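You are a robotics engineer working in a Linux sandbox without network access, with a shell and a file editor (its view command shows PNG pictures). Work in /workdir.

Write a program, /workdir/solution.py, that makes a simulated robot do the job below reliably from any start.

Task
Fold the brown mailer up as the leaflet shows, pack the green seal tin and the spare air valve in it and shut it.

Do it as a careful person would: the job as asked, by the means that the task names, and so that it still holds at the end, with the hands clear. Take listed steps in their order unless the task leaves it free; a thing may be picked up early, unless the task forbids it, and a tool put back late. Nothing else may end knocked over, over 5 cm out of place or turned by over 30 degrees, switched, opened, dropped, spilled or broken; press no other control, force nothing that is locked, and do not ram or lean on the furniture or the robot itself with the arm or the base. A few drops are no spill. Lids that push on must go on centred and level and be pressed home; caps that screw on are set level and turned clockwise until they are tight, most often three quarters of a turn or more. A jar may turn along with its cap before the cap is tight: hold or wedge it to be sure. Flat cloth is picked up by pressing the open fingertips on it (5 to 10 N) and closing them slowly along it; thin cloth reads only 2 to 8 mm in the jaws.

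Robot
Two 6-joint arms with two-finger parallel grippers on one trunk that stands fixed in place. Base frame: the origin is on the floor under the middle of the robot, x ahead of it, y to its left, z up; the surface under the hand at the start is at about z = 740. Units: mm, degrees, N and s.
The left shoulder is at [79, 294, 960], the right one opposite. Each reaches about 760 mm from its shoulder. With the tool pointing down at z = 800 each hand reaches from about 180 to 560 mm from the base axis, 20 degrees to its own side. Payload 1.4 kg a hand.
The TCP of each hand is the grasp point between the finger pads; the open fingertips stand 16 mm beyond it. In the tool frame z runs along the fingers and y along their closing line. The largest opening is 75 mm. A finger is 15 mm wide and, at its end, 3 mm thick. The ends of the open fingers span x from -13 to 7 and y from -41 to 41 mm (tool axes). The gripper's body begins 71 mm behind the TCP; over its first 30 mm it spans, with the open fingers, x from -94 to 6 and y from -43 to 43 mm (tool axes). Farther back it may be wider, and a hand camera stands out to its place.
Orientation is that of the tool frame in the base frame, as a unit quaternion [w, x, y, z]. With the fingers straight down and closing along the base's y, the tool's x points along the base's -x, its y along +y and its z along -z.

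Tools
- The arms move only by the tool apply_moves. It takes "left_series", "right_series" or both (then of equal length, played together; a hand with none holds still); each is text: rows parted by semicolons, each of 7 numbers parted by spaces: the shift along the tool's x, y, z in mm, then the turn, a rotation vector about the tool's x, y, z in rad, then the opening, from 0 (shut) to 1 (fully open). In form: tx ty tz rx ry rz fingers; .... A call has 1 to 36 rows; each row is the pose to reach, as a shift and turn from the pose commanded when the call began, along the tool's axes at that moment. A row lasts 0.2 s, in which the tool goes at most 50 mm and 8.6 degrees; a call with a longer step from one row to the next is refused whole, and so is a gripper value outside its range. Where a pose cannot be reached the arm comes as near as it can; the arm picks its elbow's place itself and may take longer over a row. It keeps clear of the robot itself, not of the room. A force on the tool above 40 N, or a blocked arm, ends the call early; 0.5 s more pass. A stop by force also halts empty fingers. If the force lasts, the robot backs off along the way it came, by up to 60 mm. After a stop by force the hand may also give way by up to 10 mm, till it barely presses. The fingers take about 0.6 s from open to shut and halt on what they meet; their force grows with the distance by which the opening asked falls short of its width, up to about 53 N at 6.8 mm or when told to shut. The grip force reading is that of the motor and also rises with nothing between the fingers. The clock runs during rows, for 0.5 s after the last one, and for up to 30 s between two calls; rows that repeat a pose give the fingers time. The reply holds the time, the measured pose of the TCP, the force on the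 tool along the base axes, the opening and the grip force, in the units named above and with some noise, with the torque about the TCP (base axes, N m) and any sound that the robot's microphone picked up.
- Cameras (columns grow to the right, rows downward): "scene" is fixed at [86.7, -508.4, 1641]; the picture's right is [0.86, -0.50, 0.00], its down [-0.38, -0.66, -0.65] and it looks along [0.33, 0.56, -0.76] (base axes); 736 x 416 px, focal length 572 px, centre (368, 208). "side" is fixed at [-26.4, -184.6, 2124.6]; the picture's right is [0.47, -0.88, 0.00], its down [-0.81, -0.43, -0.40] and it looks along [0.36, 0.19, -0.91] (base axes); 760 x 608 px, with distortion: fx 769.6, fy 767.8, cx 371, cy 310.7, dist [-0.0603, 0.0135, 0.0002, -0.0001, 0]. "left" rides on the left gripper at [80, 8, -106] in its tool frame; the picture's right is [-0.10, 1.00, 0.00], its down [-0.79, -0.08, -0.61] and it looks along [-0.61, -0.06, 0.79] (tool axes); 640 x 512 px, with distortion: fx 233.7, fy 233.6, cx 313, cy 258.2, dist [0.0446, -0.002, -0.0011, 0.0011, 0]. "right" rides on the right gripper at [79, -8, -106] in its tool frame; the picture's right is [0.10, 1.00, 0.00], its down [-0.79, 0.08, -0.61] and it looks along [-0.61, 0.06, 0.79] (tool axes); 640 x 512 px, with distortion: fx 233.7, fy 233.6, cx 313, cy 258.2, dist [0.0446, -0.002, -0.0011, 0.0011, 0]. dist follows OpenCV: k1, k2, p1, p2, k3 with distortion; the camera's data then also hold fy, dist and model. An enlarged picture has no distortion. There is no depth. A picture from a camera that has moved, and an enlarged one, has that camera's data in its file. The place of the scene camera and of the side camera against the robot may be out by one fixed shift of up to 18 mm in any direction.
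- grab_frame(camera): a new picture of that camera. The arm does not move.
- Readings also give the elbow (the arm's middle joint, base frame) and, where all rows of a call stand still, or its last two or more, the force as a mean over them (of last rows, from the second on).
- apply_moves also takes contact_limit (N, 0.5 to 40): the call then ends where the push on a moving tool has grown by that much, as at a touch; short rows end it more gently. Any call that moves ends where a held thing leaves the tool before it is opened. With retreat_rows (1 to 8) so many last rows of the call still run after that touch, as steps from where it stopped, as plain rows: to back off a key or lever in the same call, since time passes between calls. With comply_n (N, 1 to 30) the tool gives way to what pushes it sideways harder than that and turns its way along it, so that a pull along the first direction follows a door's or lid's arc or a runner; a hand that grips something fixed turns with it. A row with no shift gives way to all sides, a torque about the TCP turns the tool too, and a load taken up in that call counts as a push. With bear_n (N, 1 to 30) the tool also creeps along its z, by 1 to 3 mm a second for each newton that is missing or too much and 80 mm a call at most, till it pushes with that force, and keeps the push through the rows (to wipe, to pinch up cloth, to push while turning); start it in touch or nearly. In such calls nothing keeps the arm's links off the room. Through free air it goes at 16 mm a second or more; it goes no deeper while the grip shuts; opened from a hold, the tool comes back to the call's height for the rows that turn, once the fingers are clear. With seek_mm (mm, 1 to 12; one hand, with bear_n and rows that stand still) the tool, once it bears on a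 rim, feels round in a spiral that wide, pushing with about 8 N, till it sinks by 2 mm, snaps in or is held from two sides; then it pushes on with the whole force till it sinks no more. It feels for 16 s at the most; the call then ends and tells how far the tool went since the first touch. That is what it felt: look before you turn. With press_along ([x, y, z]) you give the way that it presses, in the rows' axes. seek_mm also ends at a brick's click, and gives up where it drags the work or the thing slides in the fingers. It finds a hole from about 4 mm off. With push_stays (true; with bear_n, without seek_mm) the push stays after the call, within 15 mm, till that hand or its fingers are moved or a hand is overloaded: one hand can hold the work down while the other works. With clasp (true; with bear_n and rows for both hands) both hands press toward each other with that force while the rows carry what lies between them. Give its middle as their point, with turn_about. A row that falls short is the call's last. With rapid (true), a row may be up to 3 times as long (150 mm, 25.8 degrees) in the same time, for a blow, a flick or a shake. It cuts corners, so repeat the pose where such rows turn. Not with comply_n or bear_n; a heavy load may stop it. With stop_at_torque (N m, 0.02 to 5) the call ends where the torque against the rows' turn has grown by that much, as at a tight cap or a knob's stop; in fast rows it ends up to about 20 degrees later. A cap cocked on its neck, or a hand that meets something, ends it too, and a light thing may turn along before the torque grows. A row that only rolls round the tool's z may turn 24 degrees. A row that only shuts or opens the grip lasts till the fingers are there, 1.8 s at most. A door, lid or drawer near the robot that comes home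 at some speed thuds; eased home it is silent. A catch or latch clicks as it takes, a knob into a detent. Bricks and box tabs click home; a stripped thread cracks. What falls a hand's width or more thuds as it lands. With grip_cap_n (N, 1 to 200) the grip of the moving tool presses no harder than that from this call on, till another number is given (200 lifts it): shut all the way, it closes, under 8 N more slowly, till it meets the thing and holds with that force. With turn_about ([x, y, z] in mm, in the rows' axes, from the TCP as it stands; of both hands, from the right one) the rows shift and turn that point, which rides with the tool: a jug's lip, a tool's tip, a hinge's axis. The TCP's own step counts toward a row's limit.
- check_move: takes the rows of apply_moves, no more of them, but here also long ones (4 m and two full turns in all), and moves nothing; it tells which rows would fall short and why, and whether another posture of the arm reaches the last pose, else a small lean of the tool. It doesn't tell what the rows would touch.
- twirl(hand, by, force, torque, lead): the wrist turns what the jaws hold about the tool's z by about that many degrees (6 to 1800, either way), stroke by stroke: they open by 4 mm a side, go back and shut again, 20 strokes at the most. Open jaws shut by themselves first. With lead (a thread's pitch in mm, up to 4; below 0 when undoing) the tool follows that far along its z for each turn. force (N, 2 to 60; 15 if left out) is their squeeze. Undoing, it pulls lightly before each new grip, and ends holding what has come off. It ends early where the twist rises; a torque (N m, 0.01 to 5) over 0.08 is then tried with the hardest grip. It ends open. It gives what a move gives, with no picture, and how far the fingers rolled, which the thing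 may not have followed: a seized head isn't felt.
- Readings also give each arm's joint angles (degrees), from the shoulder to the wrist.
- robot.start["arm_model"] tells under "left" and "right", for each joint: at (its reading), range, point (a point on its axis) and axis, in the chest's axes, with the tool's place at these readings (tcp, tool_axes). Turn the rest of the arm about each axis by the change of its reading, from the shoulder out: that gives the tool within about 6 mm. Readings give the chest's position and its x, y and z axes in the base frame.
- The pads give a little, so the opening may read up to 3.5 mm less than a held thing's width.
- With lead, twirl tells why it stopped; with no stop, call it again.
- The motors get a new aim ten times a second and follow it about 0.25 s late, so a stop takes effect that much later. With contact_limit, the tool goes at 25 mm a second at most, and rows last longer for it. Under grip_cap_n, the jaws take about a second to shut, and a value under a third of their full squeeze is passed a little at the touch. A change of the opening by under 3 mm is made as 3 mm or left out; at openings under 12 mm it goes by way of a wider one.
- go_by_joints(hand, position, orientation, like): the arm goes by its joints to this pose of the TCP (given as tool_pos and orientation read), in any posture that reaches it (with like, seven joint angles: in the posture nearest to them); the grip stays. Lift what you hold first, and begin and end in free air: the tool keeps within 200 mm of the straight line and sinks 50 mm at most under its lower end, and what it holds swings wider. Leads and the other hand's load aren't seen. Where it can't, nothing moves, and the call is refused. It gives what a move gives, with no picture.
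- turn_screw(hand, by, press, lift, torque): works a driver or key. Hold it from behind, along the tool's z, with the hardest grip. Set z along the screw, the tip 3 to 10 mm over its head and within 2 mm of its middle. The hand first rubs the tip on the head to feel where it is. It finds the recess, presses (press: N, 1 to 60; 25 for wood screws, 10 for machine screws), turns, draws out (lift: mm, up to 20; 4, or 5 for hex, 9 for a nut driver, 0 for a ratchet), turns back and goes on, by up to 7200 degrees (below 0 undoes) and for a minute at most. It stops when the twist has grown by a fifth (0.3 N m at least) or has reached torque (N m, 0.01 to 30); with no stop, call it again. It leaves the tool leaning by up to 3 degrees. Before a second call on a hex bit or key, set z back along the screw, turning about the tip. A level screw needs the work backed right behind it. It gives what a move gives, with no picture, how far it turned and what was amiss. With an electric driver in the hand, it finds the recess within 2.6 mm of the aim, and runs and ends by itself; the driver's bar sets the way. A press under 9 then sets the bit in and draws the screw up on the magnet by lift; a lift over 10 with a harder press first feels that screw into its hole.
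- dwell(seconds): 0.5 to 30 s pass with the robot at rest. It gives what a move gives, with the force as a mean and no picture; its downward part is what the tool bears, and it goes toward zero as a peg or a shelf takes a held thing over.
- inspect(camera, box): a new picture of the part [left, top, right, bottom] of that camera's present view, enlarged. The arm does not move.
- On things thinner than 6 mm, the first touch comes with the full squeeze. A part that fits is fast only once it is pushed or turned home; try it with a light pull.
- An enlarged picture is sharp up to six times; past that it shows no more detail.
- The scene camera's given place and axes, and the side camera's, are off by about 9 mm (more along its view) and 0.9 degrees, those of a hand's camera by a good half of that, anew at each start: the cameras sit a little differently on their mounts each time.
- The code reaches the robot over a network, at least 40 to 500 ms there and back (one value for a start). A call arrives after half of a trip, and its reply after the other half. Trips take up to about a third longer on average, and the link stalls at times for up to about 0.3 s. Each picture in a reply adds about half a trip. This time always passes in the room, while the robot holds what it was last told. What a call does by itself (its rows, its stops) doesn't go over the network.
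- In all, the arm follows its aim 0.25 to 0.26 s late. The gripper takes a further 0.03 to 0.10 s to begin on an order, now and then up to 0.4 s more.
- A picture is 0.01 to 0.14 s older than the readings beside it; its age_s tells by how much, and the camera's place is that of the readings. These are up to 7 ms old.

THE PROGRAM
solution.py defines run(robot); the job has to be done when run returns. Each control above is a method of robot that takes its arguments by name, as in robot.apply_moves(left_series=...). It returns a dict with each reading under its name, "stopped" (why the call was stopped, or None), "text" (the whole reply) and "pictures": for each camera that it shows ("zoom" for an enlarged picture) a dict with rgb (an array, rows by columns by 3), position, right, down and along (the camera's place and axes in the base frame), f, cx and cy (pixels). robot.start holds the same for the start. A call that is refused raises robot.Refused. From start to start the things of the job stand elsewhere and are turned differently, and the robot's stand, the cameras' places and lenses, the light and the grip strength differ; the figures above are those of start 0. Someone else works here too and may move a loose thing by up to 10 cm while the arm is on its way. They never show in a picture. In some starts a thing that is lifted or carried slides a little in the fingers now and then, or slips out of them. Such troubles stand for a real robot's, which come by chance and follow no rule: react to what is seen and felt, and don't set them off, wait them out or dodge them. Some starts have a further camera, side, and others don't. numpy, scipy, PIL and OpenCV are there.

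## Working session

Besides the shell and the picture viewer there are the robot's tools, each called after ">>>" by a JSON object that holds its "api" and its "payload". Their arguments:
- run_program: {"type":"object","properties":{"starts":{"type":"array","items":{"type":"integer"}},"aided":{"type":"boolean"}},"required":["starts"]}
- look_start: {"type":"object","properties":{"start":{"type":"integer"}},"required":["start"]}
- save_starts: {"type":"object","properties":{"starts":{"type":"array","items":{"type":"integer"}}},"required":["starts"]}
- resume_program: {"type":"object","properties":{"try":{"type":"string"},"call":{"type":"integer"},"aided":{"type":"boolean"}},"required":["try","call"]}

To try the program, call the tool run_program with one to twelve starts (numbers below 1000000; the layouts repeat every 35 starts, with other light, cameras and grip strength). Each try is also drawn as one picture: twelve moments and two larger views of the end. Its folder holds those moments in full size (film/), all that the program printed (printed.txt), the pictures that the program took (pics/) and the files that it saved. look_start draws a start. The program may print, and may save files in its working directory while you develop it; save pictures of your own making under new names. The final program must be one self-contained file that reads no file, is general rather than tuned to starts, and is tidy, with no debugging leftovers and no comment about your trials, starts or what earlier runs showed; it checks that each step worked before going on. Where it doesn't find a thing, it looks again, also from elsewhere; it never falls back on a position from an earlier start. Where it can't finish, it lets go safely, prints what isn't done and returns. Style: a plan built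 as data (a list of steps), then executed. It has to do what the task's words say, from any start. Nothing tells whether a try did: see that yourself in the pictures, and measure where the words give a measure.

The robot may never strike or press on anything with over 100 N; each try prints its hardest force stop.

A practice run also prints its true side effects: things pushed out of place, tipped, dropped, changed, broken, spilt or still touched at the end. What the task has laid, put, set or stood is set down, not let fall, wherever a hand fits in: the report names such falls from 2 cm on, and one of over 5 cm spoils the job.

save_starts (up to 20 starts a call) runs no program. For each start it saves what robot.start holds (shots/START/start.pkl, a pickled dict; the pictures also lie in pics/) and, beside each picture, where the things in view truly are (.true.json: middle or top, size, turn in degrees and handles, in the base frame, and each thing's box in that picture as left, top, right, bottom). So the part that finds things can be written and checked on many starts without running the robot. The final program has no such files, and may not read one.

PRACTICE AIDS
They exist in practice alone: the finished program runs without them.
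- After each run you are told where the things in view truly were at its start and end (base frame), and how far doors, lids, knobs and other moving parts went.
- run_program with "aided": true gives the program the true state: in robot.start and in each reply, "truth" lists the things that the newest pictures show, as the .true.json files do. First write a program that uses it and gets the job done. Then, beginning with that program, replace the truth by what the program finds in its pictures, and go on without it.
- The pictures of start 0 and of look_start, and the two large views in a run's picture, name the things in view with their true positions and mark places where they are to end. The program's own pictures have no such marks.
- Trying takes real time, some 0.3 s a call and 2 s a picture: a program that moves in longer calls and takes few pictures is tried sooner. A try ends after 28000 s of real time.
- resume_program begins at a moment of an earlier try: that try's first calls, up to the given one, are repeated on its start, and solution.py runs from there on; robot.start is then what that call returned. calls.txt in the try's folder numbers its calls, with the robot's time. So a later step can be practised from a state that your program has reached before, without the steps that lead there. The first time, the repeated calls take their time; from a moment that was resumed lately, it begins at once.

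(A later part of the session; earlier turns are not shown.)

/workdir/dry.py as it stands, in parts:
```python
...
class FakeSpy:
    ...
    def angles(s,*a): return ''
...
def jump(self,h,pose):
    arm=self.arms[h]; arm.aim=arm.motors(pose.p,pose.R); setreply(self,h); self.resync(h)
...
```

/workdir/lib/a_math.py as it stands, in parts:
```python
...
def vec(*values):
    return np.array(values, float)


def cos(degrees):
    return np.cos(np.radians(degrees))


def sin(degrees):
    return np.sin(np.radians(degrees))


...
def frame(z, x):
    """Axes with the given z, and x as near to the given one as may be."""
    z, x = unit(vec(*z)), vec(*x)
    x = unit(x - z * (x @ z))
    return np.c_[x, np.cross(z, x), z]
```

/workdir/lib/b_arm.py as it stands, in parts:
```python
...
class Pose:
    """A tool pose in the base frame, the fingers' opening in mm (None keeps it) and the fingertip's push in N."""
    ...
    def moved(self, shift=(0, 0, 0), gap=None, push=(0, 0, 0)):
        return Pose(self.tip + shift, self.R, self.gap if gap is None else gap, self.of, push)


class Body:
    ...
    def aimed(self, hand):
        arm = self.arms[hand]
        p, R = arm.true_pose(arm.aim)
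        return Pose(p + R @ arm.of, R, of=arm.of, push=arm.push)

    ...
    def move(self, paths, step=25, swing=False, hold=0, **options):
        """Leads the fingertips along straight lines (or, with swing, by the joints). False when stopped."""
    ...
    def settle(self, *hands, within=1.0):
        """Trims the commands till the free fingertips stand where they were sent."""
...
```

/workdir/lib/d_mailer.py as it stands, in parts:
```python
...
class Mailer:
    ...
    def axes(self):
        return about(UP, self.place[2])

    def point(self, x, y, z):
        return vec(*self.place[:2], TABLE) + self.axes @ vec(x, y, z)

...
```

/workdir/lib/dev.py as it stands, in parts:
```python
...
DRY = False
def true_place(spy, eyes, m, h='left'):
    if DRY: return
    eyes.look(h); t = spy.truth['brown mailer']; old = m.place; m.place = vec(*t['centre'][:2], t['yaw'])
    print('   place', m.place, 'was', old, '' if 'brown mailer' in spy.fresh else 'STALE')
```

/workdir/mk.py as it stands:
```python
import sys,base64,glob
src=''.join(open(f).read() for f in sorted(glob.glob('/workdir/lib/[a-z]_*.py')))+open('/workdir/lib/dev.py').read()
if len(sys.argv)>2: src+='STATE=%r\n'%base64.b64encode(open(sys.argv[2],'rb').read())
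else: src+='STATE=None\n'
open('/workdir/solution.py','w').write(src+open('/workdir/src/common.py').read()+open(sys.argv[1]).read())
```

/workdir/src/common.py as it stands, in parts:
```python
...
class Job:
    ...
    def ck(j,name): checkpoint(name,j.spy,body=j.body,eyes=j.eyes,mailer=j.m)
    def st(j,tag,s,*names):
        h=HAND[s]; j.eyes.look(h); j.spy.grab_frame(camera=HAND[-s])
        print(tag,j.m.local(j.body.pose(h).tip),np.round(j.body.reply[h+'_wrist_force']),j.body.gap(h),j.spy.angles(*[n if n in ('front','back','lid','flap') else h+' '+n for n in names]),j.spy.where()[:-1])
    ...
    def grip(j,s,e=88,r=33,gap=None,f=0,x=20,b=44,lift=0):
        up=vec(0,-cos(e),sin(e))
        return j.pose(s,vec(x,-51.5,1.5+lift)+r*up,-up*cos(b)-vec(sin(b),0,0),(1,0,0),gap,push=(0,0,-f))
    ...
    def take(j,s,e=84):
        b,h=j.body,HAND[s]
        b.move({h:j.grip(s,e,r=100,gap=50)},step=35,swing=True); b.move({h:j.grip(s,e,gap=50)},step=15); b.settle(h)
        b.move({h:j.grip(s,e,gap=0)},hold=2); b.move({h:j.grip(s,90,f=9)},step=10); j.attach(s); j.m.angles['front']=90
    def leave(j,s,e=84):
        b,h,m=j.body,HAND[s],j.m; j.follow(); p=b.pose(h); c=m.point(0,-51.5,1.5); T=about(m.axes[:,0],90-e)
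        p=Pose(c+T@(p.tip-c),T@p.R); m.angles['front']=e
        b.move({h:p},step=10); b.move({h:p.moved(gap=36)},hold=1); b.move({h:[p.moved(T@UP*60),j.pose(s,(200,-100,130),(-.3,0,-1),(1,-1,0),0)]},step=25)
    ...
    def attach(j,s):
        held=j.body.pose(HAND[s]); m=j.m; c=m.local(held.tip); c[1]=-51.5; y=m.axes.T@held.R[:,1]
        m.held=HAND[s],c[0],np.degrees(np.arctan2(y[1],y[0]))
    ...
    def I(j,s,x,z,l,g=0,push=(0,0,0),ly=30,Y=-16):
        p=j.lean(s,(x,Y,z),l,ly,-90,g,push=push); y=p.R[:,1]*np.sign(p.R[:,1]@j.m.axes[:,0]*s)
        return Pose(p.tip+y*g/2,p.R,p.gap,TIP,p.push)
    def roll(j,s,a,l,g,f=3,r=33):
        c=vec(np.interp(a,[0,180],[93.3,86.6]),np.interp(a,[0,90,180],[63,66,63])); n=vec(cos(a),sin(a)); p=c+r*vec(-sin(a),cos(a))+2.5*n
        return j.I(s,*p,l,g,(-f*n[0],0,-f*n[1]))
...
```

>>> {"api": "resume_program", "payload": {"try": "056_start17", "call": 188, "aided": true}}

```text
start 17: the program ran to its end; ended at 344 s after 19 calls; force stops 0; side effects: none; picture: runs/058_start17/film.png
truly, at the start (base frame, mm): brown mailer middle [478.0, 32.0, 741.0], turned -171.0 degrees; green seal tin middle [373.0, 213.0, 748.0], turned -3.0 degrees; brown mailer inside top [479.0, 28.0, 743.0], turned -171.0 degrees; spare air valve middle [382.0, -257.0, 749.0], turned 108.0 degrees; brown mailer right front ear middle [355.0, 95.0, 741.0], turned to -0.0 degrees (shut 90.0, open 0.0); brown mailer right lid wing middle [400.0, -144.0, 741.0], turned to 0.0 degrees (shut 90.0, open 0.0); brown mailer right back ear middle [379.0, -64.0, 741.0], turned to 0.0 degrees (shut 90.0, open 0.0); brown mailer front wall middle [466.0, 113.0, 741.0], turned to 0.0 degrees (shut 90.0, open 0.0); brown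 mailer right inner wall middle [290.0, 3.0, 741.0], turned to -0.0 degrees (shut 90.0, open 0.0); brown mailer right wall top middle [322.0, 8.0, 741.0], turned to -0.0 degrees (shut 90.0, open 0.0); brown mailer right outer wall middle [356.0, 13.0, 741.0], turned to -0.0 degrees (shut 90.0, open 0.0); brown mailer lid middle [503.0, -128.0, 741.0], turned to -0.0 degrees (shut 90.0, open 0.0); brown mailer back wall middle [491.0, -49.0, 741.0], turned to -0.0 degrees (shut 90.0, open 0.0); brown mailer tuck flap middle [515.0, -204.0, 741.0], turned to -0.0 degrees (shut 90.0, open 0.0); brown mailer left front ear middle [577.0, 129.0, 741.0], turned to -0.0 degrees (shut 90.0, open 0.0); brown mailer left outer wall middle [601.0, 51.0, 741.0], turned to -0.0 degrees (shut 90.0, open 0.0)
truly, at the end (base frame, mm): brown mailer middle [446.0, -41.0, 741.0], turned -85.0 degrees; green seal tin middle [373.0, 213.0, 748.0], turned -3.0 degrees; brown mailer inside top [450.0, -40.0, 743.0], turned -85.0 degrees; spare air valve middle [377.0, -266.0, 749.0], turned 105.0 degrees; brown mailer right inner wall middle [454.0, -144.0, 807.0], turned to 63.5 degrees (shut 90.0, open 0.0); brown mailer left lid wing middle [513.0, 69.0, 850.0], turned to 1.2 degrees (shut 90.0, open 0.0); brown mailer right wall top middle [456.0, -172.0, 792.0], turned to 42.8 degrees (shut 90.0, open 0.0); brown mailer right front ear middle [420.0, -137.0, 773.0], turned to 80.6 degrees (shut 90.0, open 0.0); brown mailer left back ear middle [475.0, 57.0, 775.0], turned to 76.0 degrees (shut 90.0, open 0.0); brown mailer right outer wall middle [455.0, -153.0, 765.0], turned to 50.8 degrees (shut 90.0, open 0.0); brown mailer left front ear middle [404.0, 54.0, 773.0], turned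 to 70.7 degrees (shut 90.0, open 0.0); brown mailer right back ear middle [490.0, -133.0, 775.0], turned to 76.5 degrees (shut 90.0, open 0.0); brown mailer right lid wing middle [530.0, -139.0, 850.0], turned to 0.2 degrees (shut 90.0, open 0.0); brown mailer lid middle [522.0, -35.0, 850.0], turned to -1.1 degrees (shut 90.0, open 0.0); brown mailer left outer wall middle [436.0, 83.0, 742.0], turned to 0.4 degrees (shut 90.0, open 0.0); brown mailer front wall middle [391.0, -45.0, 771.0], turned to 82.3 degrees (shut 90.0, open 0.0)
truly, parts that move: brown mailer right front ear turns from 90 (shut) to 0 (open) degrees: -0 at the start, -0 to 89.7 on the way, 80.6 at the end; brown mailer right lid wing turns from 90 (shut) to 0 (open) degrees: 0 at the start, 0 to 0.2 on the way, 0.2 at the end; brown mailer right back ear turns from 90 (shut) to 0 (open) degrees: 0 at the start, 0 to 87.5 on the way, 76.5 at the end; brown mailer front wall turns from 90 (shut) to 0 (open) degrees: 0 at the start, 0 to 82.9 on the way, 82.3 at the end; brown mailer right inner wall turns from 90 (shut) to 0 (open) degrees: -0 at the start, -0 to 114 on the way, 63.5 at the end; brown mailer right wall top turns from 90 (shut) to 0 (open) degrees: -0 at the start, -0 to 68.8 on the way, 42.8 at the end; brown mailer right outer wall turns from 90 (shut) to 0 (open) degrees: -0 at the start, -0 to 90.2 on the way, 50.8 at the end; brown mailer lid turns from 90 (shut) to 0 (open) degrees: -0 at the start, -1.5 to -0 on the way, -1.1 at the end
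a [86.8 -5.1 14.8] [-5. -2.  3.] 35.8 RO=88 RT=65 RI=91 back=91 RFE=89 front=83 [443.0, -39.0, 742.0] -87.
push [109.7 -10.1  11.3] [ 6.  4. -2.] 35.8 RO=90 RT=65 RI=114 back=91 RFE=90 front=83 [443.0, -40.0, 742.0] -87.
back [ 95.  -10.3  13. ] [-6. -3.  3.] 45.0 RO=89 RT=64 RI=97 back=91 RFE=89 front=83 [444.0, -40.0, 742.0] -86.
up [95.2 -7.7 99.1] [-1. -0. -4.] 44.8 RO=51 RT=43 RI=64 back=92 RBE=88 RFE=81 front=83? [446.0, -41.0, 742.0] -85.
free [ 94.9  -7.1 100.2] [-0.  0. -3.] 44.8 RO=51 RT=43 RI=64 back=78 RBE=76? RFE=81 front=83? [446.0, -41.0, 741.0] -85.
free [ 94.8  -6.9 100.5] [ 1. -0. -3.] 44.8 RO=51 RT=43 RI=64 back=78? RBE=76 RFE=81 front=82 [446.0, -41.0, 741.0] -85.
   place [446. -41. -85.] was [436. -36. -90.] 
CHECKPOINT one call 207
```

```bash
cd /workdir; cat > src/x20.py <<'E'
def run(robot):
    j=Job(robot); b,m,spy=j.body,j.m,j.spy; s=1; h='right'; I=lambda *a,**k: j.I(s,*a,**k)
    def go(tag,p,**k):
        b.move({h:p},**k); j.st(tag,s,*N)
    go('a',[I(72,14,0,36,ly=20,Y=-8)],step=5)
    go('push',[I(80,14,0,36,(3,0,0),ly=20,Y=-8)],step=3)
    go('shut',[I(86,14,0,0,ly=20,Y=-8)],step=3,hold=3)
    go('down',[I(86,12,0,0,(0,0,-8),ly=20,Y=-8)],step=3,hold=3)
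    go('down',[I(86,12,0,0,(0,0,-18),ly=20,Y=-8)],step=3,hold=3)
    go('open',[I(68,20,0,44,ly=20,Y=-8)],step=5,hold=3)
    go('up',[I(68,100,0,44,ly=20,Y=-8)],step=10)
    p=b.aimed('left'); b.move({'left':p.moved(gap=30)},hold=2); j.st('free',s,*N)
    b.move({'left':p.moved((0,0,80),gap=30)},step=10); j.st('free',s,*N); true_place(spy,j.eyes,m); j.ck('one')
E
python3 mk.py src/x20.py runs/056_start17/ck_locked.pkl
```

```text
(no output)
```

>>> {"api": "resume_program", "payload": {"try": "056_start17", "call": 188, "aided": true}}

```text
start 17: the program ran to its end; ended at 352 s after 28 calls; force stops 0; side effects: none; picture: runs/059_start17/film.png
truly, at the start (base frame, mm): brown mailer middle [478.0, 32.0, 741.0], turned -171.0 degrees; green seal tin middle [373.0, 213.0, 748.0], turned -3.0 degrees; brown mailer inside top [479.0, 28.0, 743.0], turned -171.0 degrees; spare air valve middle [382.0, -257.0, 749.0], turned 108.0 degrees; brown mailer right front ear middle [355.0, 95.0, 741.0], turned to -0.0 degrees (shut 90.0, open 0.0); brown mailer right lid wing middle [400.0, -144.0, 741.0], turned to 0.0 degrees (shut 90.0, open 0.0); brown mailer right back ear middle [379.0, -64.0, 741.0], turned to 0.0 degrees (shut 90.0, open 0.0); brown mailer front wall middle [466.0, 113.0, 741.0], turned to 0.0 degrees (shut 90.0, open 0.0); brown mailer right inner wall middle [290.0, 3.0, 741.0], turned to -0.0 degrees (shut 90.0, open 0.0); brown mailer right wall top middle [322.0, 8.0, 741.0], turned to -0.0 degrees (shut 90.0, open 0.0); brown mailer right outer wall middle [356.0, 13.0, 741.0], turned to -0.0 degrees (shut 90.0, open 0.0); brown mailer lid middle [503.0, -128.0, 741.0], turned to -0.0 degrees (shut 90.0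, open 0.0); brown mailer back wall middle [491.0, -49.0, 741.0], turned to -0.0 degrees (shut 90.0, open 0.0); brown mailer tuck flap middle [515.0, -204.0, 741.0], turned to -0.0 degrees (shut 90.0, open 0.0); brown mailer left front ear middle [577.0, 129.0, 741.0], turned to -0.0 degrees (shut 90.0, open 0.0); brown mailer left outer wall middle [601.0, 51.0, 741.0], turned to -0.0 degrees (shut 90.0, open 0.0)
truly, at the end (base frame, mm): brown mailer middle [447.0, -40.0, 741.0], turned -85.0 degrees; green seal tin middle [373.0, 213.0, 748.0], turned -3.0 degrees; brown mailer inside top [451.0, -40.0, 743.0], turned -85.0 degrees; spare air valve middle [377.0, -266.0, 749.0], turned 105.0 degrees; brown mailer right inner wall middle [455.0, -143.0, 806.0], turned to 66.2 degrees (shut 90.0, open 0.0); brown mailer left lid wing middle [514.0, 70.0, 850.0], turned to 1.2 degrees (shut 90.0, open 0.0); brown mailer right front ear middle [421.0, -136.0, 773.0], turned to 80.6 degrees (shut 90.0, open 0.0); brown mailer right wall top middle [458.0, -171.0, 793.0], turned to 42.8 degrees (shut 90.0, open 0.0); brown mailer left back ear middle [475.0, 58.0, 775.0], turned to 76.0 degrees (shut 90.0, open 0.0); brown mailer left front ear middle [405.0, 54.0, 773.0], turned to 70.7 degrees (shut 90.0, open 0.0); brown mailer right outer wall middle [456.0, -153.0, 765.0], turned to 51.1 degrees (shut 90.0, open 0.0); brown mailer right back ear middle [491.0, -132.0, 775.0], turned to 76.6 degrees (shut 90.0, open 0.0); brown mailer right lid wing middle [531.0, -138.0, 850.0], turned to 0.2 degrees (shut 90.0, open 0.0); brown mailer lid middle [523.0, -34.0, 850.0], turned to -1.1 degrees (shut 90.0, open 0.0); brown mailer front wall middle [391.0, -45.0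, 771.0], turned to 82.3 degrees (shut 90.0, open 0.0); brown mailer left outer wall middle [437.0, 83.0, 742.0], turned to 0.6 degrees (shut 90.0, open 0.0)
truly, parts that move: brown mailer right front ear turns from 90 (shut) to 0 (open) degrees: -0 at the start, -0 to 89.8 on the way, 80.6 at the end; brown mailer right lid wing turns from 90 (shut) to 0 (open) degrees: 0 at the start, 0 to 0.2 on the way, 0.2 at the end; brown mailer right back ear turns from 90 (shut) to 0 (open) degrees: 0 at the start, 0 to 76.6 on the way, 76.6 at the end; brown mailer front wall turns from 90 (shut) to 0 (open) degrees: 0 at the start, 0 to 82.9 on the way, 82.3 at the end; brown mailer right inner wall turns from 90 (shut) to 0 (open) degrees: -0 at the start, -0 to 112.9 on the way, 66.2 at the end; brown mailer right wall top turns from 90 (shut) to 0 (open) degrees: -0 at the start, -0 to 68.8 on the way, 42.8 at the end; brown mailer right outer wall turns from 90 (shut) to 0 (open) degrees: -0 at the start, -0 to 90.3 on the way, 51.1 at the end; brown mailer lid turns from 90 (shut) to 0 (open) degrees: -0 at the start, -1.4 to -0 on the way, -1.1 at the end
a [86.8 -5.4 14.6] [-5. -2.  3.] 35.8 RO=88 RT=65 RI=91 back=91 RFE=89 front=83 [443.0, -39.0, 742.0] -87.
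push [100.5 -10.3  11.5] [ 6.  4. -2.] 35.8 RO=89 RT=64 RI=105 back=91 RFE=89 front=83 [443.0, -39.0, 742.0] -87.
shut [ 93.4 -13.   12.6] [-6. -5.  3.] 8.6 RO=90 RT=67 RI=113 back=91 RFE=90 front=83 [443.0, -39.0, 743.0] -87.
down [ 94.1 -14.7   8.2] [-8. -6. 18.] 8.6 RO=90 RT=68 RI=112 back=91 RFE=90 front=83 [442.0, -38.0, 741.0] -88.
down [ 96.  -18.9   4.2] [ 2. -2. 29.] 8.6 RO=90 RT=67 RI=113 back=91 RFE=90 front=83 [442.0, -38.0, 741.0] -88.
open [ 95.1 -14.6  17.6] [ 0.  0. -3.] 43.6 RO=88 RT=62 RI=97 back=91 RFE=89 front=83 [444.0, -39.0, 742.0] -87.
up [ 92.   -7.2 101.2] [ 1.  1. -4.] 43.6 RO=51 RT=43 RI=66 back=92 RFE=81 front=83? [447.0, -40.0, 742.0] -85.
free [ 92.7  -8.7 101.2] [ 2. -0. -3.] 43.6 RO=51 RT=43 RI=66 back=78 RFE=81 front=83? [447.0, -40.0, 741.0] -85.
free [ 92.6  -8.4 101.6] [ 1.  1. -4.] 43.6 RO=51 RT=43 RI=66 back=78? RBE=77 RFE=81 front=82 [447.0, -40.0, 741.0] -85.
   place [447. -40. -85.] was [436. -36. -90.] 
CHECKPOINT one call 216
```

```bash
cd /workdir; cat > src/x20.py <<'E'
def run(robot):
    j=Job(robot); b,m,spy=j.body,j.m,j.spy; s=1; h='right'; I=lambda *a,**k: j.I(s,*a,**k)
    def go(tag,p,**k):
        b.move({h:p},**k); j.st(tag,s,*N)
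    go('a',[I(72,14,0,36,ly=20,Y=-8)],step=5)
    go('push',[I(80,14,0,36,(3,0,0),ly=20,Y=-8),I(86,14,0,36,(7,0,0),ly=20,Y=-8)],step=3)
    go('shut',[I(86,14,0,0,ly=20,Y=-8)],step=3,hold=3)
    go('lean-',[I(86,14,-6,0,ly=20,Y=-8)],step=3,hold=3)
    go('down',[I(86,12,-6,0,(0,0,-15),ly=20,Y=-8)],step=3,hold=3)
    go('open',[I(68,20,0,44,ly=20,Y=-8)],step=5,hold=3)
    go('up',[I(68,100,0,44,ly=20,Y=-8)],step=10)
    p=b.aimed('left'); b.move({'left':p.moved(gap=30)},hold=2); j.st('free',s,*N)
    b.move({'left':p.moved((0,0,80),gap=30)},step=10); j.st('free',s,*N); true_place(spy,j.eyes,m); j.ck('one')
E
python3 mk.py src/x20.py runs/056_start17/ck_locked.pkl
```

```text
(no output)
```

>>> {"api": "resume_program", "payload": {"try": "056_start17", "call": 188, "aided": true}}

```text
start 17: the program ran to its end; ended at 352 s after 28 calls; force stops 0; side effects: none; picture: runs/060_start17/film.png
truly, at the start (base frame, mm): brown mailer middle [478.0, 32.0, 741.0], turned -171.0 degrees; green seal tin middle [373.0, 213.0, 748.0], turned -3.0 degrees; brown mailer inside top [479.0, 28.0, 743.0], turned -171.0 degrees; spare air valve middle [382.0, -257.0, 749.0], turned 108.0 degrees; brown mailer right front ear middle [355.0, 95.0, 741.0], turned to -0.0 degrees (shut 90.0, open 0.0); brown mailer right lid wing middle [400.0, -144.0, 741.0], turned to 0.0 degrees (shut 90.0, open 0.0); brown mailer right back ear middle [379.0, -64.0, 741.0], turned to 0.0 degrees (shut 90.0, open 0.0); brown mailer front wall middle [466.0, 113.0, 741.0], turned to 0.0 degrees (shut 90.0, open 0.0); brown mailer right inner wall middle [290.0, 3.0, 741.0], turned to -0.0 degrees (shut 90.0, open 0.0); brown mailer right wall top middle [322.0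, 8.0, 741.0], turned to -0.0 degrees (shut 90.0, open 0.0); brown mailer right outer wall middle [356.0, 13.0, 741.0], turned to -0.0 degrees (shut 90.0, open 0.0); brown mailer lid middle [503.0, -128.0, 741.0], turned to -0.0 degrees (shut 90.0, open 0.0); brown mailer back wall middle [491.0, -49.0, 741.0], turned to -0.0 degrees (shut 90.0, open 0.0); brown mailer tuck flap middle [515.0, -204.0, 741.0], turned to -0.0 degrees (shut 90.0, open 0.0); brown mailer left front ear middle [577.0, 129.0, 741.0], turned to -0.0 degrees (shut 90.0, open 0.0); brown mailer left outer wall middle [601.0, 51.0, 741.0], turned to -0.0 degrees (shut 90.0, open 0.0)
truly, at the end (base frame, mm): brown mailer middle [448.0, -31.0, 741.0], turned -84.0 degrees; green seal tin middle [373.0, 213.0, 748.0], turned -3.0 degrees; brown mailer inside top [452.0, -31.0, 743.0], turned -84.0 degrees; spare air valve middle [377.0, -266.0, 749.0], turned 105.0 degrees; brown mailer right inner wall middle [459.0, -134.0, 806.0], turned to 66.0 degrees (shut 90.0, open 0.0); brown mailer left lid wing middle [513.0, 81.0, 850.0], turned to 1.2 degrees (shut 90.0, open 0.0); brown mailer right front ear middle [425.0, -128.0, 773.0], turned to 80.6 degrees (shut 90.0, open 0.0); brown mailer right wall top middle [462.0, -162.0, 792.0], turned to 42.8 degrees (shut 90.0, open 0.0); brown mailer left back ear middle [474.0, 67.0, 775.0], turned to 76.0 degrees (shut 90.0, open 0.0); brown mailer right outer wall middle [460.0, -143.0, 765.0], turned to 50.8 degrees (shut 90.0, open 0.0); brown mailer left front ear middle [403.0, 63.0, 773.0], turned to 67.0 degrees (shut 90.0, open 0.0); brown mailer right back ear middle [495.0, -122.0, 775.0], turned to 76.5 degrees (shut 90.0, open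 0.0); brown mailer lid middle [524.0, -23.0, 850.0], turned to -1.1 degrees (shut 90.0, open 0.0); brown mailer right lid wing middle [535.0, -127.0, 850.0], turned to 0.2 degrees (shut 90.0, open 0.0); brown mailer front wall middle [393.0, -37.0, 771.0], turned to 82.3 degrees (shut 90.0, open 0.0); brown mailer left outer wall middle [435.0, 92.0, 742.0], turned to 0.7 degrees (shut 90.0, open 0.0)
truly, parts that move: brown mailer right front ear turns from 90 (shut) to 0 (open) degrees: -0 at the start, -0 to 90 on the way, 80.6 at the end; brown mailer right lid wing turns from 90 (shut) to 0 (open) degrees: 0 at the start, 0 to 0.2 on the way, 0.2 at the end; brown mailer right back ear turns from 90 (shut) to 0 (open) degrees: 0 at the start, 0 to 76.5 on the way, 76.5 at the end; brown mailer front wall turns from 90 (shut) to 0 (open) degrees: 0 at the start, 0 to 82.9 on the way, 82.3 at the end; brown mailer right inner wall turns from 90 (shut) to 0 (open) degrees: -0 at the start, -0 to 114.3 on the way, 66 at the end; brown mailer right wall top turns from 90 (shut) to 0 (open) degrees: -0 at the start, -0 to 69.9 on the way, 42.8 at the end; brown mailer right outer wall turns from 90 (shut) to 0 (open) degrees: -0 at the start, -0 to 90.4 on the way, 50.8 at the end; brown mailer lid turns from 90 (shut) to 0 (open) degrees: -0 at the start, -4.3 to -0 on the way, -1.1 at the end
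a [87.2 -5.1 14.8] [-5. -2.  3.] 35.8 RO=88 RT=66 RI=91 back=91 RFE=89 front=83 [443.0, -39.0, 742.0] -87.
push [111.4 -10.5  10.7] [ 6.  7. -3.] 36.0 RO=90 RT=66 RI=114 back=91 RFE=90 front=83 [443.0, -40.0, 742.0] -87.
shut [ 96.  -12.9  12.6] [-0. -1.  4.] 8.6 RO=90 RT=67 RI=113 back=91 RFE=90 front=83 [444.0, -41.0, 744.0] -87.
lean- [ 89.2 -10.9  15.4] [ -6. -10.   6.] 9.0 RO=90 RT=69 RI=111 back=91 RFE=90 front=83 [446.0, -34.0, 745.0] -88.
down [ 84.7 -14.2   5.3] [ 1. -8. 25.] 9.6 RO=90 RT=70 RI=110 back=91 RFE=90 front=83 [446.0, -28.0, 741.0] -88.
open [ 91.1 -12.3  18.3] [ 6.  4. -3.] 44.4 RO=90 RT=68 RI=98 back=91 RFE=90 front=83 [446.0, -28.0, 741.0] -88.
up [88.8 -9.6 99.8] [ 1.  0. -4.] 44.4 RO=52 RT=43 RI=66 back=91 RFE=81 front=82? [451.0, -31.0, 742.0] -85.
free [ 89.5 -10.8 100.1] [ 1.  1. -4.] 44.4 RO=51 RT=43 RI=66 back=78 RFE=81 front=82 [448.0, -31.0, 741.0] -84.
free [ 89.4 -10.6 100.5] [ 2.  0. -3.] 44.4 RO=51 RT=43 RI=66 back=78? RBE=76 RFE=81 front=82 [448.0, -31.0, 741.0] -84.
   place [448. -31. -84.] was [436. -36. -90.] 
CHECKPOINT one call 216
```

```bash
cd /workdir; cat > src/x21.py <<'E'
def rails(j,s,y,z,gap,f=0,x=97,l=56):
    m=j.m; k=vec(s,1,1); R=m.axes@frame(k*vec(-sin(l),0,-cos(l)),(0,0,1))
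    return Pose(m.point(s*x,y,z),R,gap,vec(-23,0,-5),(0,0,-f))
def run(robot):
    j=Job(robot); b,m,spy=j.body,j.m,j.spy; s=1; h='right'; I=lambda *a,**k: j.I(s,*a,**k); roll=lambda *a: j.roll(s,*a)
    if DRY:
        m.angles.update(back=68,front=88); b.jump('left',j.grip(-1)); b.jump(h,roll(95,24,44)); j.attach(-1)
    j.leave(-1,88); true_place(spy,j.eyes,m)
    b.move({'left':rails(j,-1,0,100,75,x=120)},step=35,swing=True); b.move({'left':rails(j,-1,0,70,75)},step=12); b.settle('left'); j.st('over',-1,*N); j.ck('over')
    for y,z,g,f in ((0,62,75,6),(-3,60,60,10),(-3,57,45,12),(0,53,28,15)):
        b.move({'left':rails(j,-1,y,z,g,f)},step=2,hold=1); j.st(g,-1,*N)
    j.ck('rails')
    def go(tag,p,**k):
        b.move({h:p},**k); j.st(tag,s,*N)
    go(135,[roll(112,20,42),roll(135,14,35,2)],step=5)
    go(160,[roll(160,6,22,1)],step=4)
    go('a',[I(76,16,0,24,ly=20,Y=-8)],step=5)
    go('shut',[I(87,14,0,0,ly=20,Y=-8)],step=3,hold=3)
    go('open',[I(68,20,0,44,ly=20,Y=-8)],step=5,hold=3)
E
python3 mk.py src/x21.py runs/056_start17/ck_flat.pkl; python3 dry.py 436 -36 -90
```

```text
  DRY run 747 lJ 1 J6 row 3/4
  DRY run 749 lJ 1 J6 row 0/5
  DRY run 749 lJ 1 J6 row 2/3
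  DRY run 749 lJ 1 J6 row 2/3
  DRY run 749 lJ 1 J6 row 1/4
dry time 23.400000000000002
```

>>> {"api": "resume_program", "payload": {"try": "056_start17", "call": 158, "aided": true}}

```text
start 17: the program ran to its end; ended at 330 s after 36 calls; force stops 0; side effects: parcel right inner is still touched; parcel left front ear is still touched; parcel flap is still touched; parcel left back ear is still touched; picture: runs/061_start17/film.png
truly, at the start (base frame, mm): brown mailer middle [478.0, 32.0, 741.0], turned -171.0 degrees; green seal tin middle [373.0, 213.0, 748.0], turned -3.0 degrees; brown mailer inside top [479.0, 28.0, 743.0], turned -171.0 degrees; spare air valve middle [382.0, -257.0, 749.0], turned 108.0 degrees; brown mailer right front ear middle [355.0, 95.0, 741.0], turned to -0.0 degrees (shut 90.0, open 0.0); brown mailer right lid wing middle [400.0, -144.0, 741.0], turned to 0.0 degrees (shut 90.0, open 0.0); brown mailer right back ear middle [379.0, -64.0, 741.0], turned to 0.0 degrees (shut 90.0, open 0.0); brown mailer front wall middle [466.0, 113.0, 741.0], turned to 0.0 degrees (shut 90.0, open 0.0); brown mailer right inner wall middle [290.0, 3.0, 741.0], turned to -0.0 degrees (shut 90.0, open 0.0); brown mailer right wall top middle [322.0, 8.0, 741.0], turned to -0.0 degrees (shut 90.0, open 0.0); brown mailer right outer wall middle [356.0, 13.0, 741.0], turned to -0.0 degrees (shut 90.0, open 0.0); brown mailer lid middle [503.0, -128.0, 741.0], turned to -0.0 degrees (shut 90.0, open 0.0); brown mailer back wall middle [491.0, -49.0, 741.0], turned to -0.0 degrees (shut 90.0, open 0.0); brown mailer tuck flap middle [515.0, -204.0, 741.0], turned to -0.0 degrees (shut 90.0, open 0.0); brown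 mailer left front ear middle [577.0, 129.0, 741.0], turned to -0.0 degrees (shut 90.0, open 0.0); brown mailer left outer wall middle [601.0, 51.0, 741.0], turned to -0.0 degrees (shut 90.0, open 0.0)
truly, at the end (base frame, mm): brown mailer middle [444.0, -38.0, 742.0], turned -86.0 degrees; green seal tin middle [373.0, 213.0, 748.0], turned -3.0 degrees; brown mailer inside top [448.0, -38.0, 743.0], turned -86.0 degrees; spare air valve middle [377.0, -266.0, 749.0], turned 105.0 degrees; brown mailer right front ear middle [418.0, -130.0, 772.0], turned to 89.5 degrees (shut 90.0, open 0.0); brown mailer right inner wall middle [449.0, -124.0, 775.0], turned to 109.1 degrees (shut 90.0, open 0.0); brown mailer right outer wall middle [450.0, -132.0, 772.0], turned to 89.9 degrees (shut 90.0, open 0.0); brown mailer right wall top middle [449.0, -128.0, 804.0], turned to 69.5 degrees (shut 90.0, open 0.0); brown mailer left back ear middle [466.0, 56.0, 770.0], turned to 82.5 degrees (shut 90.0, open 0.0); brown mailer left front ear middle [405.0, 57.0, 772.0], turned to 70.4 degrees (shut 90.0, open 0.0); brown mailer right back ear middle [478.0, -126.0, 770.0], turned to 89.5 degrees (shut 90.0, open 0.0); brown mailer left lid wing middle [488.0, 69.0, 852.0], turned to 1.2 degrees (shut 90.0, open 0.0); brown mailer left outer wall middle [436.0, 85.0, 742.0], turned to 0.2 degrees (shut 90.0, open 0.0); brown mailer front wall middle [390.0, -42.0, 772.0], turned to 85.3 degrees (shut 90.0, open 0.0); brown mailer left wall top middle [433.0, 119.0, 742.0], turned to 0.9 degrees (shut 90.0, open 0.0); brown mailer back wall middle [494.0, -35.0, 772.0], turned to 91.4 degrees (shut 90.0, open 0.0)
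truly, parts that move: brown mailer right front ear turns from 90 (shut) to 0 (open) degrees: -0 at the start, -1.1 to 138.5 on the way, 89.5 at the end; brown mailer right lid wing turns from 90 (shut) to 0 (open) degrees: 0 at the start, 0 to 0.2 on the way, 0.2 at the end; brown mailer right back ear turns from 90 (shut) to 0 (open) degrees: 0 at the start, -0.7 to 130.7 on the way, 89.5 at the end; brown mailer front wall turns from 90 (shut) to 0 (open) degrees: 0 at the start, 0 to 92.5 on the way, 85.3 at the end; brown mailer right inner wall turns from 90 (shut) to 0 (open) degrees: -0 at the start, -0.1 to 110.1 on the way, 109.1 at the end; brown mailer right wall top turns from 90 (shut) to 0 (open) degrees: -0 at the start, -0 to 87.2 on the way, 69.5 at the end; brown mailer right outer wall turns from 90 (shut) to 0 (open) degrees: -0 at the start, -0 to 90.4 on the way, 89.9 at the end; brown mailer lid turns from 90 (shut) to 0 (open) degrees: -0 at the start, -0.5 to -0 on the way, -0.5 at the end
   place [436. -36. -90.] was [433.1 -38.7 -90.4] 
over [-97.1   0.7  70.3] [-1.  1.  3.] 75.0 LO=-0 LT=1 LI=1? back=68 LBE=76 LFE=71 front=83 [436.0, -36.0, 741.0] -90.
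CHECKPOINT over call 167
75 [-96.5   2.9  61.2] [-5.  3.  9.] 75.0 LO=-0 LT=1 LI=1? back=64 LBE=80 LFE=71 front=83 [436.0, -36.0, 741.0] -90.
60 [-97.1  -3.5  58.7] [-3.  1. 13.] 59.6 LO=0 LT=1 LI=1? back=77 LBE=81 LFE=71 front=83 [436.0, -36.0, 741.0] -90.
45 [-96.8  -5.8  55.8] [-2.  4. 17.] 44.8 LO=0 LT=1 LI=1? back=77? LBE=80 LFE=71 front=83 [436.0, -36.0, 741.0] -90.
28 [-96.   -4.9  51.3] [-4.  4. 18.] 27.2 LO=0 LT=1? LI=1? back=92 LBE=84 LFE=72 front=84 [436.0, -36.0, 741.0] -90.
CHECKPOINT rails call 179
135 [ 82.6 -18.9  35.8] [-4. -2.  4.] 35.6 RO=87 RT=79 RI=58 back=91 RBE=89 RFE=89 front=84 [436.0, -36.0, 741.0] -90.
160 [ 86.7 -17.9  30.6] [-6. -2.  4.] 22.0 RO=89 RT=86 RI=74 back=91 RBE=89 RFE=89 front=84 [436.0, -36.0, 741.0] -90.
a [88.3 -4.2 17.9] [-8. -2.  6.] 22.4 RO=90 RT=87 RI=77 back=91 RBE=90 RFE=89 front=84 [439.0, -37.0, 741.0] -88.
shut [92.3 -5.  17.1] [ 1.  1. 13.] 8.6 RO=90 RT=70 RI=110 back=91 RBE=90 RFE=90 front=85 [440.0, -37.0, 741.0] -88.
open [95.2 -9.4 19.4] [ 5.  3. -4.] 44.2 RO=90 RT=70 RI=109 back=91 RBE=90 RFE=90 front=85 [444.0, -38.0, 742.0] -86.
```

```bash
cd /workdir; cat > src/x21.py <<'E'
def rails(j,s,y,z,gap,f=0,x=97,l=56):
    m=j.m; k=vec(s,1,1); R=m.axes@frame(k*vec(-sin(l),0,-cos(l)),(0,0,1))
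    return Pose(m.point(s*x,y,z),R,gap,vec(-23,0,-5),(0,0,-f))
def run(robot):
    j=Job(robot); b,m,spy=j.body,j.m,j.spy; s=1; h='right'; I=lambda *a,**k: j.I(s,*a,**k); roll=lambda *a: j.roll(s,*a)
    for y,z,g,f in ((0,62,75,6),(-2,60,60,10),(1,57,45,12),(4,53,28,15)):
        b.move({'left':rails(j,-1,y,z,g,f)},step=2,hold=1); j.st(g,-1,*N)
    def go(tag,p,**k):
        b.move({h:p},**k); j.st(tag,s,*N)
    go(135,[roll(112,20,42),roll(135,14,35,2)],step=5)
    go(160,[roll(160,6,22,1)],step=4)
    go('a',[I(76,16,0,24,ly=20,Y=-8)],step=5); j.ck('a')
    for g in (19,15,11.5): go(g,[I(96-g,14,0,g,ly=20,Y=-8)],step=3,hold=3)
    go('open',[I(68,20,0,44,ly=20,Y=-8)],step=5,hold=3)
E
python3 mk.py src/x21.py runs/061_start17/ck_over.pkl
```

```text
(no output)
```

>>> {"api": "resume_program", "payload": {"try": "061_start17", "call": 167, "aided": true}}

```text
start 17: the program ran to its end; ended at 335 s after 33 calls; force stops 0; side effects: parcel right inner is still touched; parcel flap is still touched; parcel left back ear is still touched; picture: runs/062_start17/film.png
truly, at the start (base frame, mm): brown mailer middle [478.0, 32.0, 741.0], turned -171.0 degrees; green seal tin middle [373.0, 213.0, 748.0], turned -3.0 degrees; brown mailer inside top [479.0, 28.0, 743.0], turned -171.0 degrees; spare air valve middle [382.0, -257.0, 749.0], turned 108.0 degrees; brown mailer right front ear middle [355.0, 95.0, 741.0], turned to -0.0 degrees (shut 90.0, open 0.0); brown mailer right lid wing middle [400.0, -144.0, 741.0], turned to 0.0 degrees (shut 90.0, open 0.0); brown mailer right back ear middle [379.0, -64.0, 741.0], turned to 0.0 degrees (shut 90.0, open 0.0); brown mailer front wall middle [466.0, 113.0, 741.0], turned to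 0.0 degrees (shut 90.0, open 0.0); brown mailer right inner wall middle [290.0, 3.0, 741.0], turned to -0.0 degrees (shut 90.0, open 0.0); brown mailer right wall top middle [322.0, 8.0, 741.0], turned to -0.0 degrees (shut 90.0, open 0.0); brown mailer right outer wall middle [356.0, 13.0, 741.0], turned to -0.0 degrees (shut 90.0, open 0.0); brown mailer lid middle [503.0, -128.0, 741.0], turned to -0.0 degrees (shut 90.0, open 0.0); brown mailer back wall middle [491.0, -49.0, 741.0], turned to -0.0 degrees (shut 90.0, open 0.0); brown mailer tuck flap middle [515.0, -204.0, 741.0], turned to -0.0 degrees (shut 90.0, open 0.0); brown mailer left front ear middle [577.0, 129.0, 741.0], turned to -0.0 degrees (shut 90.0, open 0.0); brown mailer left outer wall middle [601.0, 51.0, 741.0], turned to -0.0 degrees (shut 90.0, open 0.0)
truly, at the end (base frame, mm): brown mailer middle [441.0, -39.0, 741.0], turned -88.0 degrees; green seal tin middle [373.0, 213.0, 748.0], turned -3.0 degrees; brown mailer inside top [445.0, -39.0, 743.0], turned -88.0 degrees; spare air valve middle [377.0, -266.0, 749.0], turned 105.0 degrees; brown mailer right front ear middle [411.0, -130.0, 773.0], turned to 89.0 degrees (shut 90.0, open 0.0); brown mailer right inner wall middle [443.0, -114.0, 780.0], turned to 86.7 degrees (shut 90.0, open 0.0); brown mailer right outer wall middle [443.0, -134.0, 772.0], turned to 87.8 degrees (shut 90.0, open 0.0); brown mailer right wall top middle [443.0, -132.0, 804.0], turned to 65.7 degrees (shut 90.0, open 0.0); brown mailer right back ear middle [473.0, -128.0, 771.0], turned to 89.2 degrees (shut 90.0, open 0.0); brown mailer left back ear middle [468.0, 54.0, 771.0], turned to 83.2 degrees (shut 90.0, open 0.0); brown mailer left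 front ear middle [404.0, 57.0, 773.0], turned to 72.1 degrees (shut 90.0, open 0.0); brown mailer left lid wing middle [493.0, 67.0, 852.0], turned to 1.2 degrees (shut 90.0, open 0.0); brown mailer left outer wall middle [437.0, 85.0, 742.0], turned to 0.0 degrees (shut 90.0, open 0.0); brown mailer front wall middle [386.0, -41.0, 772.0], turned to 83.4 degrees (shut 90.0, open 0.0); brown mailer left wall top middle [436.0, 119.0, 742.0], turned to 1.0 degrees (shut 90.0, open 0.0); brown mailer back wall middle [493.0, -38.0, 772.0], turned to 88.9 degrees (shut 90.0, open 0.0)
truly, parts that move: brown mailer right front ear turns from 90 (shut) to 0 (open) degrees: -0 at the start, -0 to 90 on the way, 89 at the end; brown mailer right lid wing turns from 90 (shut) to 0 (open) degrees: 0 at the start, 0 to 0.2 on the way, 0.2 at the end; brown mailer right back ear turns from 90 (shut) to 0 (open) degrees: 0 at the start, 0 to 93.5 on the way, 89.2 at the end; brown mailer front wall turns from 90 (shut) to 0 (open) degrees: 0 at the start, 0 to 91.8 on the way, 83.4 at the end; brown mailer right inner wall turns from 90 (shut) to 0 (open) degrees: -0 at the start, -0 to 109.3 on the way, 86.7 at the end; brown mailer right wall top turns from 90 (shut) to 0 (open) degrees: -0 at the start, -0 to 82.3 on the way, 65.7 at the end; brown mailer right outer wall turns from 90 (shut) to 0 (open) degrees: -0 at the start, -0 to 90.4 on the way, 87.8 at the end; brown mailer lid turns from 90 (shut) to 0 (open) degrees: -0 at the start, -0.5 to -0 on the way, -0.5 at the end
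75 [-96.8   2.9  60.9] [-4.  3. 10.] 75.0 LO=-0 LT=1 back=64 LBE=79 LFE=71 front=83 [436.0, -36.0, 741.0] -90.
60 [-96.9  -3.1  58.4] [-0.  2. 14.] 59.6 LO=0 LT=1 back=76 LBE=80 LFE=71 front=83 [436.0, -36.0, 741.0] -90.
45 [-95.7  -3.4  56.1] [-6.  4. 16.] 44.8 LO=0 LT=1? back=86 LBE=82 LFE=71 front=82 [437.0, -36.0, 741.0] -91.
28 [-95.6  -3.   51.6] [-5.  2. 19.] 27.2 LO=0 LT=1? back=92 LBE=85 LFE=72 front=84 [437.0, -36.0, 741.0] -91.
135 [ 82.4 -19.   35.1] [-5. -1.  4.] 32.8 RO=87 RT=80 RI=59 back=91 RBE=89 RFE=89 front=84 [437.0, -36.0, 741.0] -91.
160 [ 87.3 -17.5  30.8] [-6. -2.  3.] 19.8 RO=89 RT=80 RI=80 back=91 RBE=89 RFE=89 front=84 [437.0, -36.0, 741.0] -91.
a [88.4 -4.4 17.6] [-5. -2.  4.] 22.8 RO=89 RT=82 RI=82 back=91 RBE=89 RFE=89 front=84 [440.0, -38.0, 741.0] -89.
CHECKPOINT a call 188
19 [87.5 -5.9 16.6] [-7. -4.  9.] 19.8 RO=90 RT=80 RI=88 back=91 RBE=90 RFE=90 front=84 [440.0, -38.0, 741.0] -89.
15 [90.9 -5.4 16.8] [2. 2. 9.] 15.2 RO=90 RT=71 RI=101 back=91 RBE=90 RFE=90 front=84 [440.0, -38.0, 741.0] -89.
   STOP 195 stopped in row 3 (right hand): the held thing left the tool; the commanded pose is now the measured one
11.5 [92.9 -5.1 16.6] [-1.  0.  2.] 10.6 RO=90 RT=69 RI=109 back=90 RBE=90 RFE=90 front=84 [440.0, -38.0, 741.0] -89.
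open [88.7 -6.9 19.7] [ 0.  0. -3.] 44.4 RO=88 RT=66 RI=87 back=89 RBE=89 RFE=89 front=83 [441.0, -39.0, 741.0] -88.
```

```bash
cd /workdir; cat > src/x22.py <<'E'
def run(robot):
    j=Job(robot); b,m,spy=j.body,j.m,j.spy; s=1; h='right'; I=lambda *a,**k: j.I(s,*a,**k); roll=lambda *a: j.roll(s,*a)
    def go(tag,p,**k):
        for _ in range(2):
            if b.move({h:p},**k): break
        j.st(tag,s,*N)
    true_place(spy,j.eyes,m)
    go('clamp',[I(85,14,0,0,ly=20,Y=-8)],step=3,hold=5,grip_cap_n=10)
    p=b.aimed('left'); b.move({'left':[p.moved((0,0,10),gap=30),p.moved((0,30,60),gap=30)]},step=10); j.st('left off',s,*N); true_place(spy,j.eyes,m)
    j.take(-1,84); j.st('front',s,*N); j.ck('both')
    go('11',[I(85,14,0,12,ly=20,Y=-8)],step=3,hold=3)
    go('push',[I(85,14,0,16,(4,0,0),ly=20,Y=-8)],step=3,hold=3)
    go('drag',[I(85,9,0,16,(5,0,-5),ly=20,Y=-8)],step=3,hold=3)
    go('open',[I(68,20,0,44,ly=20,Y=-8)],step=5,hold=3)
E
python3 mk.py src/x22.py runs/062_start17/ck_a.pkl
```

```text
(no output)
```

>>> {"api": "resume_program", "payload": {"try": "062_start17", "call": 188, "aided": true}}

```text
start 17: the program ran to its end; ended at 358 s after 28 calls; force stops 0; side effects: parcel front is still touched; parcel right inner is still touched; picture: runs/063_start17/film.png
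truly, at the start (base frame, mm): brown mailer middle [478.0, 32.0, 741.0], turned -171.0 degrees; green seal tin middle [373.0, 213.0, 748.0], turned -3.0 degrees; brown mailer inside top [479.0, 28.0, 743.0], turned -171.0 degrees; spare air valve middle [382.0, -257.0, 749.0], turned 108.0 degrees; brown mailer right front ear middle [355.0, 95.0, 741.0], turned to -0.0 degrees (shut 90.0, open 0.0); brown mailer right lid wing middle [400.0, -144.0, 741.0], turned to 0.0 degrees (shut 90.0, open 0.0); brown mailer right back ear middle [379.0, -64.0, 741.0], turned to 0.0 degrees (shut 90.0, open 0.0); brown mailer front wall middle [466.0, 113.0, 741.0], turned to 0.0 degrees (shut 90.0, open 0.0); brown mailer right inner wall middle [290.0, 3.0, 741.0], turned to -0.0 degrees (shut 90.0, open 0.0); brown mailer right wall top middle [322.0, 8.0, 741.0], turned to -0.0 degrees (shut 90.0, open 0.0); brown mailer right outer wall middle [356.0, 13.0, 741.0], turned to -0.0 degrees (shut 90.0, open 0.0); brown mailer lid middle [503.0, -128.0, 741.0], turned to -0.0 degrees (shut 90.0, open 0.0); brown mailer back wall middle [491.0, -49.0, 741.0], turned to -0.0 degrees (shut 90.0, open 0.0); brown mailer tuck flap middle [515.0, -204.0, 741.0], turned to -0.0 degrees (shut 90.0, open 0.0); brown mailer left front ear middle [577.0, 129.0, 741.0], turned to -0.0 degrees (shut 90.0, open 0.0); brown mailer left outer wall middle [601.0, 51.0, 741.0], turned to -0.0 degrees (shut 90.0, open 0.0)
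truly, at the end (base frame, mm): brown mailer middle [442.0, -38.0, 741.0], turned -90.0 degrees; green seal tin middle [373.0, 213.0, 748.0], turned -3.0 degrees; brown mailer inside top [446.0, -38.0, 743.0], turned -90.0 degrees; spare air valve middle [377.0, -266.0, 749.0], turned 105.0 degrees; brown mailer right front ear middle [413.0, -128.0, 770.0], turned to 89.4 degrees (shut 90.0, open 0.0); brown mailer right outer wall middle [442.0, -132.0, 772.0], turned to 88.6 degrees (shut 90.0, open 0.0); brown mailer right inner wall middle [442.0, -115.0, 778.0], turned to 92.3 degrees (shut 90.0, open 0.0); brown mailer front wall middle [390.0, -38.0, 772.0], turned to 90.2 degrees (shut 90.0, open 0.0); brown mailer right wall top middle [442.0, -129.0, 804.0], turned to 66.3 degrees (shut 90.0, open 0.0); brown mailer right back ear middle [476.0, -128.0, 774.0], turned to 89.1 degrees (shut 90.0, open 0.0); brown mailer left front ear middle [411.0, 59.0, 770.0], turned to 71.7 degrees (shut 90.0, open 0.0); brown mailer left back ear middle [476.0, 58.0, 774.0], turned to 75.9 degrees (shut 90.0, open 0.0); brown mailer back wall middle [498.0, -37.0, 772.0], turned to 80.9 degrees (shut 90.0, open 0.0); brown mailer right lid wing middle [512.0, -141.0, 851.0], turned to 0.2 degrees (shut 90.0, open 0.0); brown mailer left outer wall middle [441.0, 86.0, 742.0], turned to 0.0 degrees (shut 90.0, open 0.0); brown mailer lid middle [512.0, -37.0, 851.0], turned to -1.3 degrees (shut 90.0, open 0.0)
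truly, parts that move: brown mailer right front ear turns from 90 (shut) to 0 (open) degrees: -0 at the start, -0 to 90 on the way, 89.4 at the end; brown mailer right lid wing turns from 90 (shut) to 0 (open) degrees: 0 at the start, 0 to 0.2 on the way, 0.2 at the end; brown mailer right back ear turns from 90 (shut) to 0 (open) degrees: 0 at the start, 0 to 90 on the way, 89.1 at the end; brown mailer front wall turns from 90 (shut) to 0 (open) degrees: 0 at the start, 0 to 90.2 on the way, 90.2 at the end; brown mailer right inner wall turns from 90 (shut) to 0 (open) degrees: -0 at the start, -0 to 109.5 on the way, 92.3 at the end; brown mailer right wall top turns from 90 (shut) to 0 (open) degrees: -0 at the start, -0 to 82.3 on the way, 66.3 at the end; brown mailer right outer wall turns from 90 (shut) to 0 (open) degrees: -0 at the start, -0 to 90.4 on the way, 88.6 at the end; brown mailer lid turns from 90 (shut) to 0 (open) degrees: -0 at the start, -1.4 to -0 on the way, -1.3 at the end
   place [440. -38. -89.] was [436. -36. -90.] 
clamp [ 87.5 -10.9  16.1] [-9. -3. 11.] 17.0 RO=90 RT=73 RI=97 back=91 RBE=90 RFE=90 front=84 [440.0, -38.0, 741.0] -89.
left off [ 87.6 -11.1  16. ] [-6. -2. 11.] 16.8 RO=90 RT=73 RI=98 back=82 RBE=90 RFE=90 front=82 [440.0, -38.0, 741.0] -89.
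   place [440. -38. -89.] was [440. -38. -89.] 
front [ 88.8 -10.8  14.6] [ 1. -1.  8.] 9.4 RO=90 RT=72 RI=108 back=82 RBE=90 RFE=90 front=90 [442.0, -37.0, 741.0] -90.
CHECKPOINT both call 204
11 [ 91.1 -12.2  12.1] [ 5.  4. -3.] 12.0 RO=90 RT=69 RI=108 back=81 RBE=89 RFE=90 front=90 [442.0, -37.0, 742.0] -90.
push [ 92.8 -12.3  11.7] [ 5.  6. -2.] 16.4 RO=90 RT=70 RI=106 back=81 RBE=89 RFE=90 front=90 [442.0, -37.0, 741.0] -90.
drag [ 93.9 -13.6   2.9] [-1.  4.  7.] 16.4 RO=90 RT=70 RI=107 back=81 RBE=90 RFE=90 front=90 [442.0, -37.0, 741.0] -90.
open [89.2 -9.6 18.9] [ 0.  0. -5.] 44.0 RO=89 RT=66 RI=92 back=81 RBE=89 RFE=89 front=90 [442.0, -38.0, 741.0] -90.
```

```bash
cd /workdir; ls runs/063_start17/pics/*.png | tail -12; ls runs/061_start17/pics/*.png | tail -4; tail -12 runs/061_start17/calls.txt
```

```text
runs/063_start17/pics/238_left.png
runs/063_start17/pics/239_left.png
runs/063_start17/pics/247_right.png
runs/063_start17/pics/248_left.png
runs/063_start17/pics/250_right.png
runs/063_start17/pics/251_left.png
runs/063_start17/pics/253_right.png
runs/063_start17/pics/254_left.png
runs/063_start17/pics/256_right.png
runs/063_start17/pics/257_left.png
runs/063_start17/pics/259_right.png
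runs/063_start17/pics/260_left.png
runs/061_start17/pics/229_right.png
runs/061_start17/pics/230_left.png
runs/061_start17/pics/232_right.png
runs/061_start17/pics/233_left.png
183 321.1 s apply_moves
184 321.4 s grab_frame
185 321.9 s grab_frame
186 324.1 s apply_moves
187 324.4 s grab_frame
188 324.9 s grab_frame
189 326.6 s apply_moves
190 327.0 s grab_frame
191 327.4 s grab_frame
192 329.4 s apply_moves
193 329.6 s grab_frame
194 330.1 s grab_frame
```

```bash
cd /workdir; python3 - <<'E'
import cv2,numpy as np
a=[cv2.imread(f) for f in ('runs/063_start17/pics/248_left.png','runs/063_start17/pics/260_left.png','runs/061_start17/pics/232_right.png','runs/061_start17/pics/233_left.png')]
cv2.imwrite('v/s.png',np.vstack([np.hstack(a[:2]),np.hstack(a[2:])]))
E
```

```text
(no output)
```

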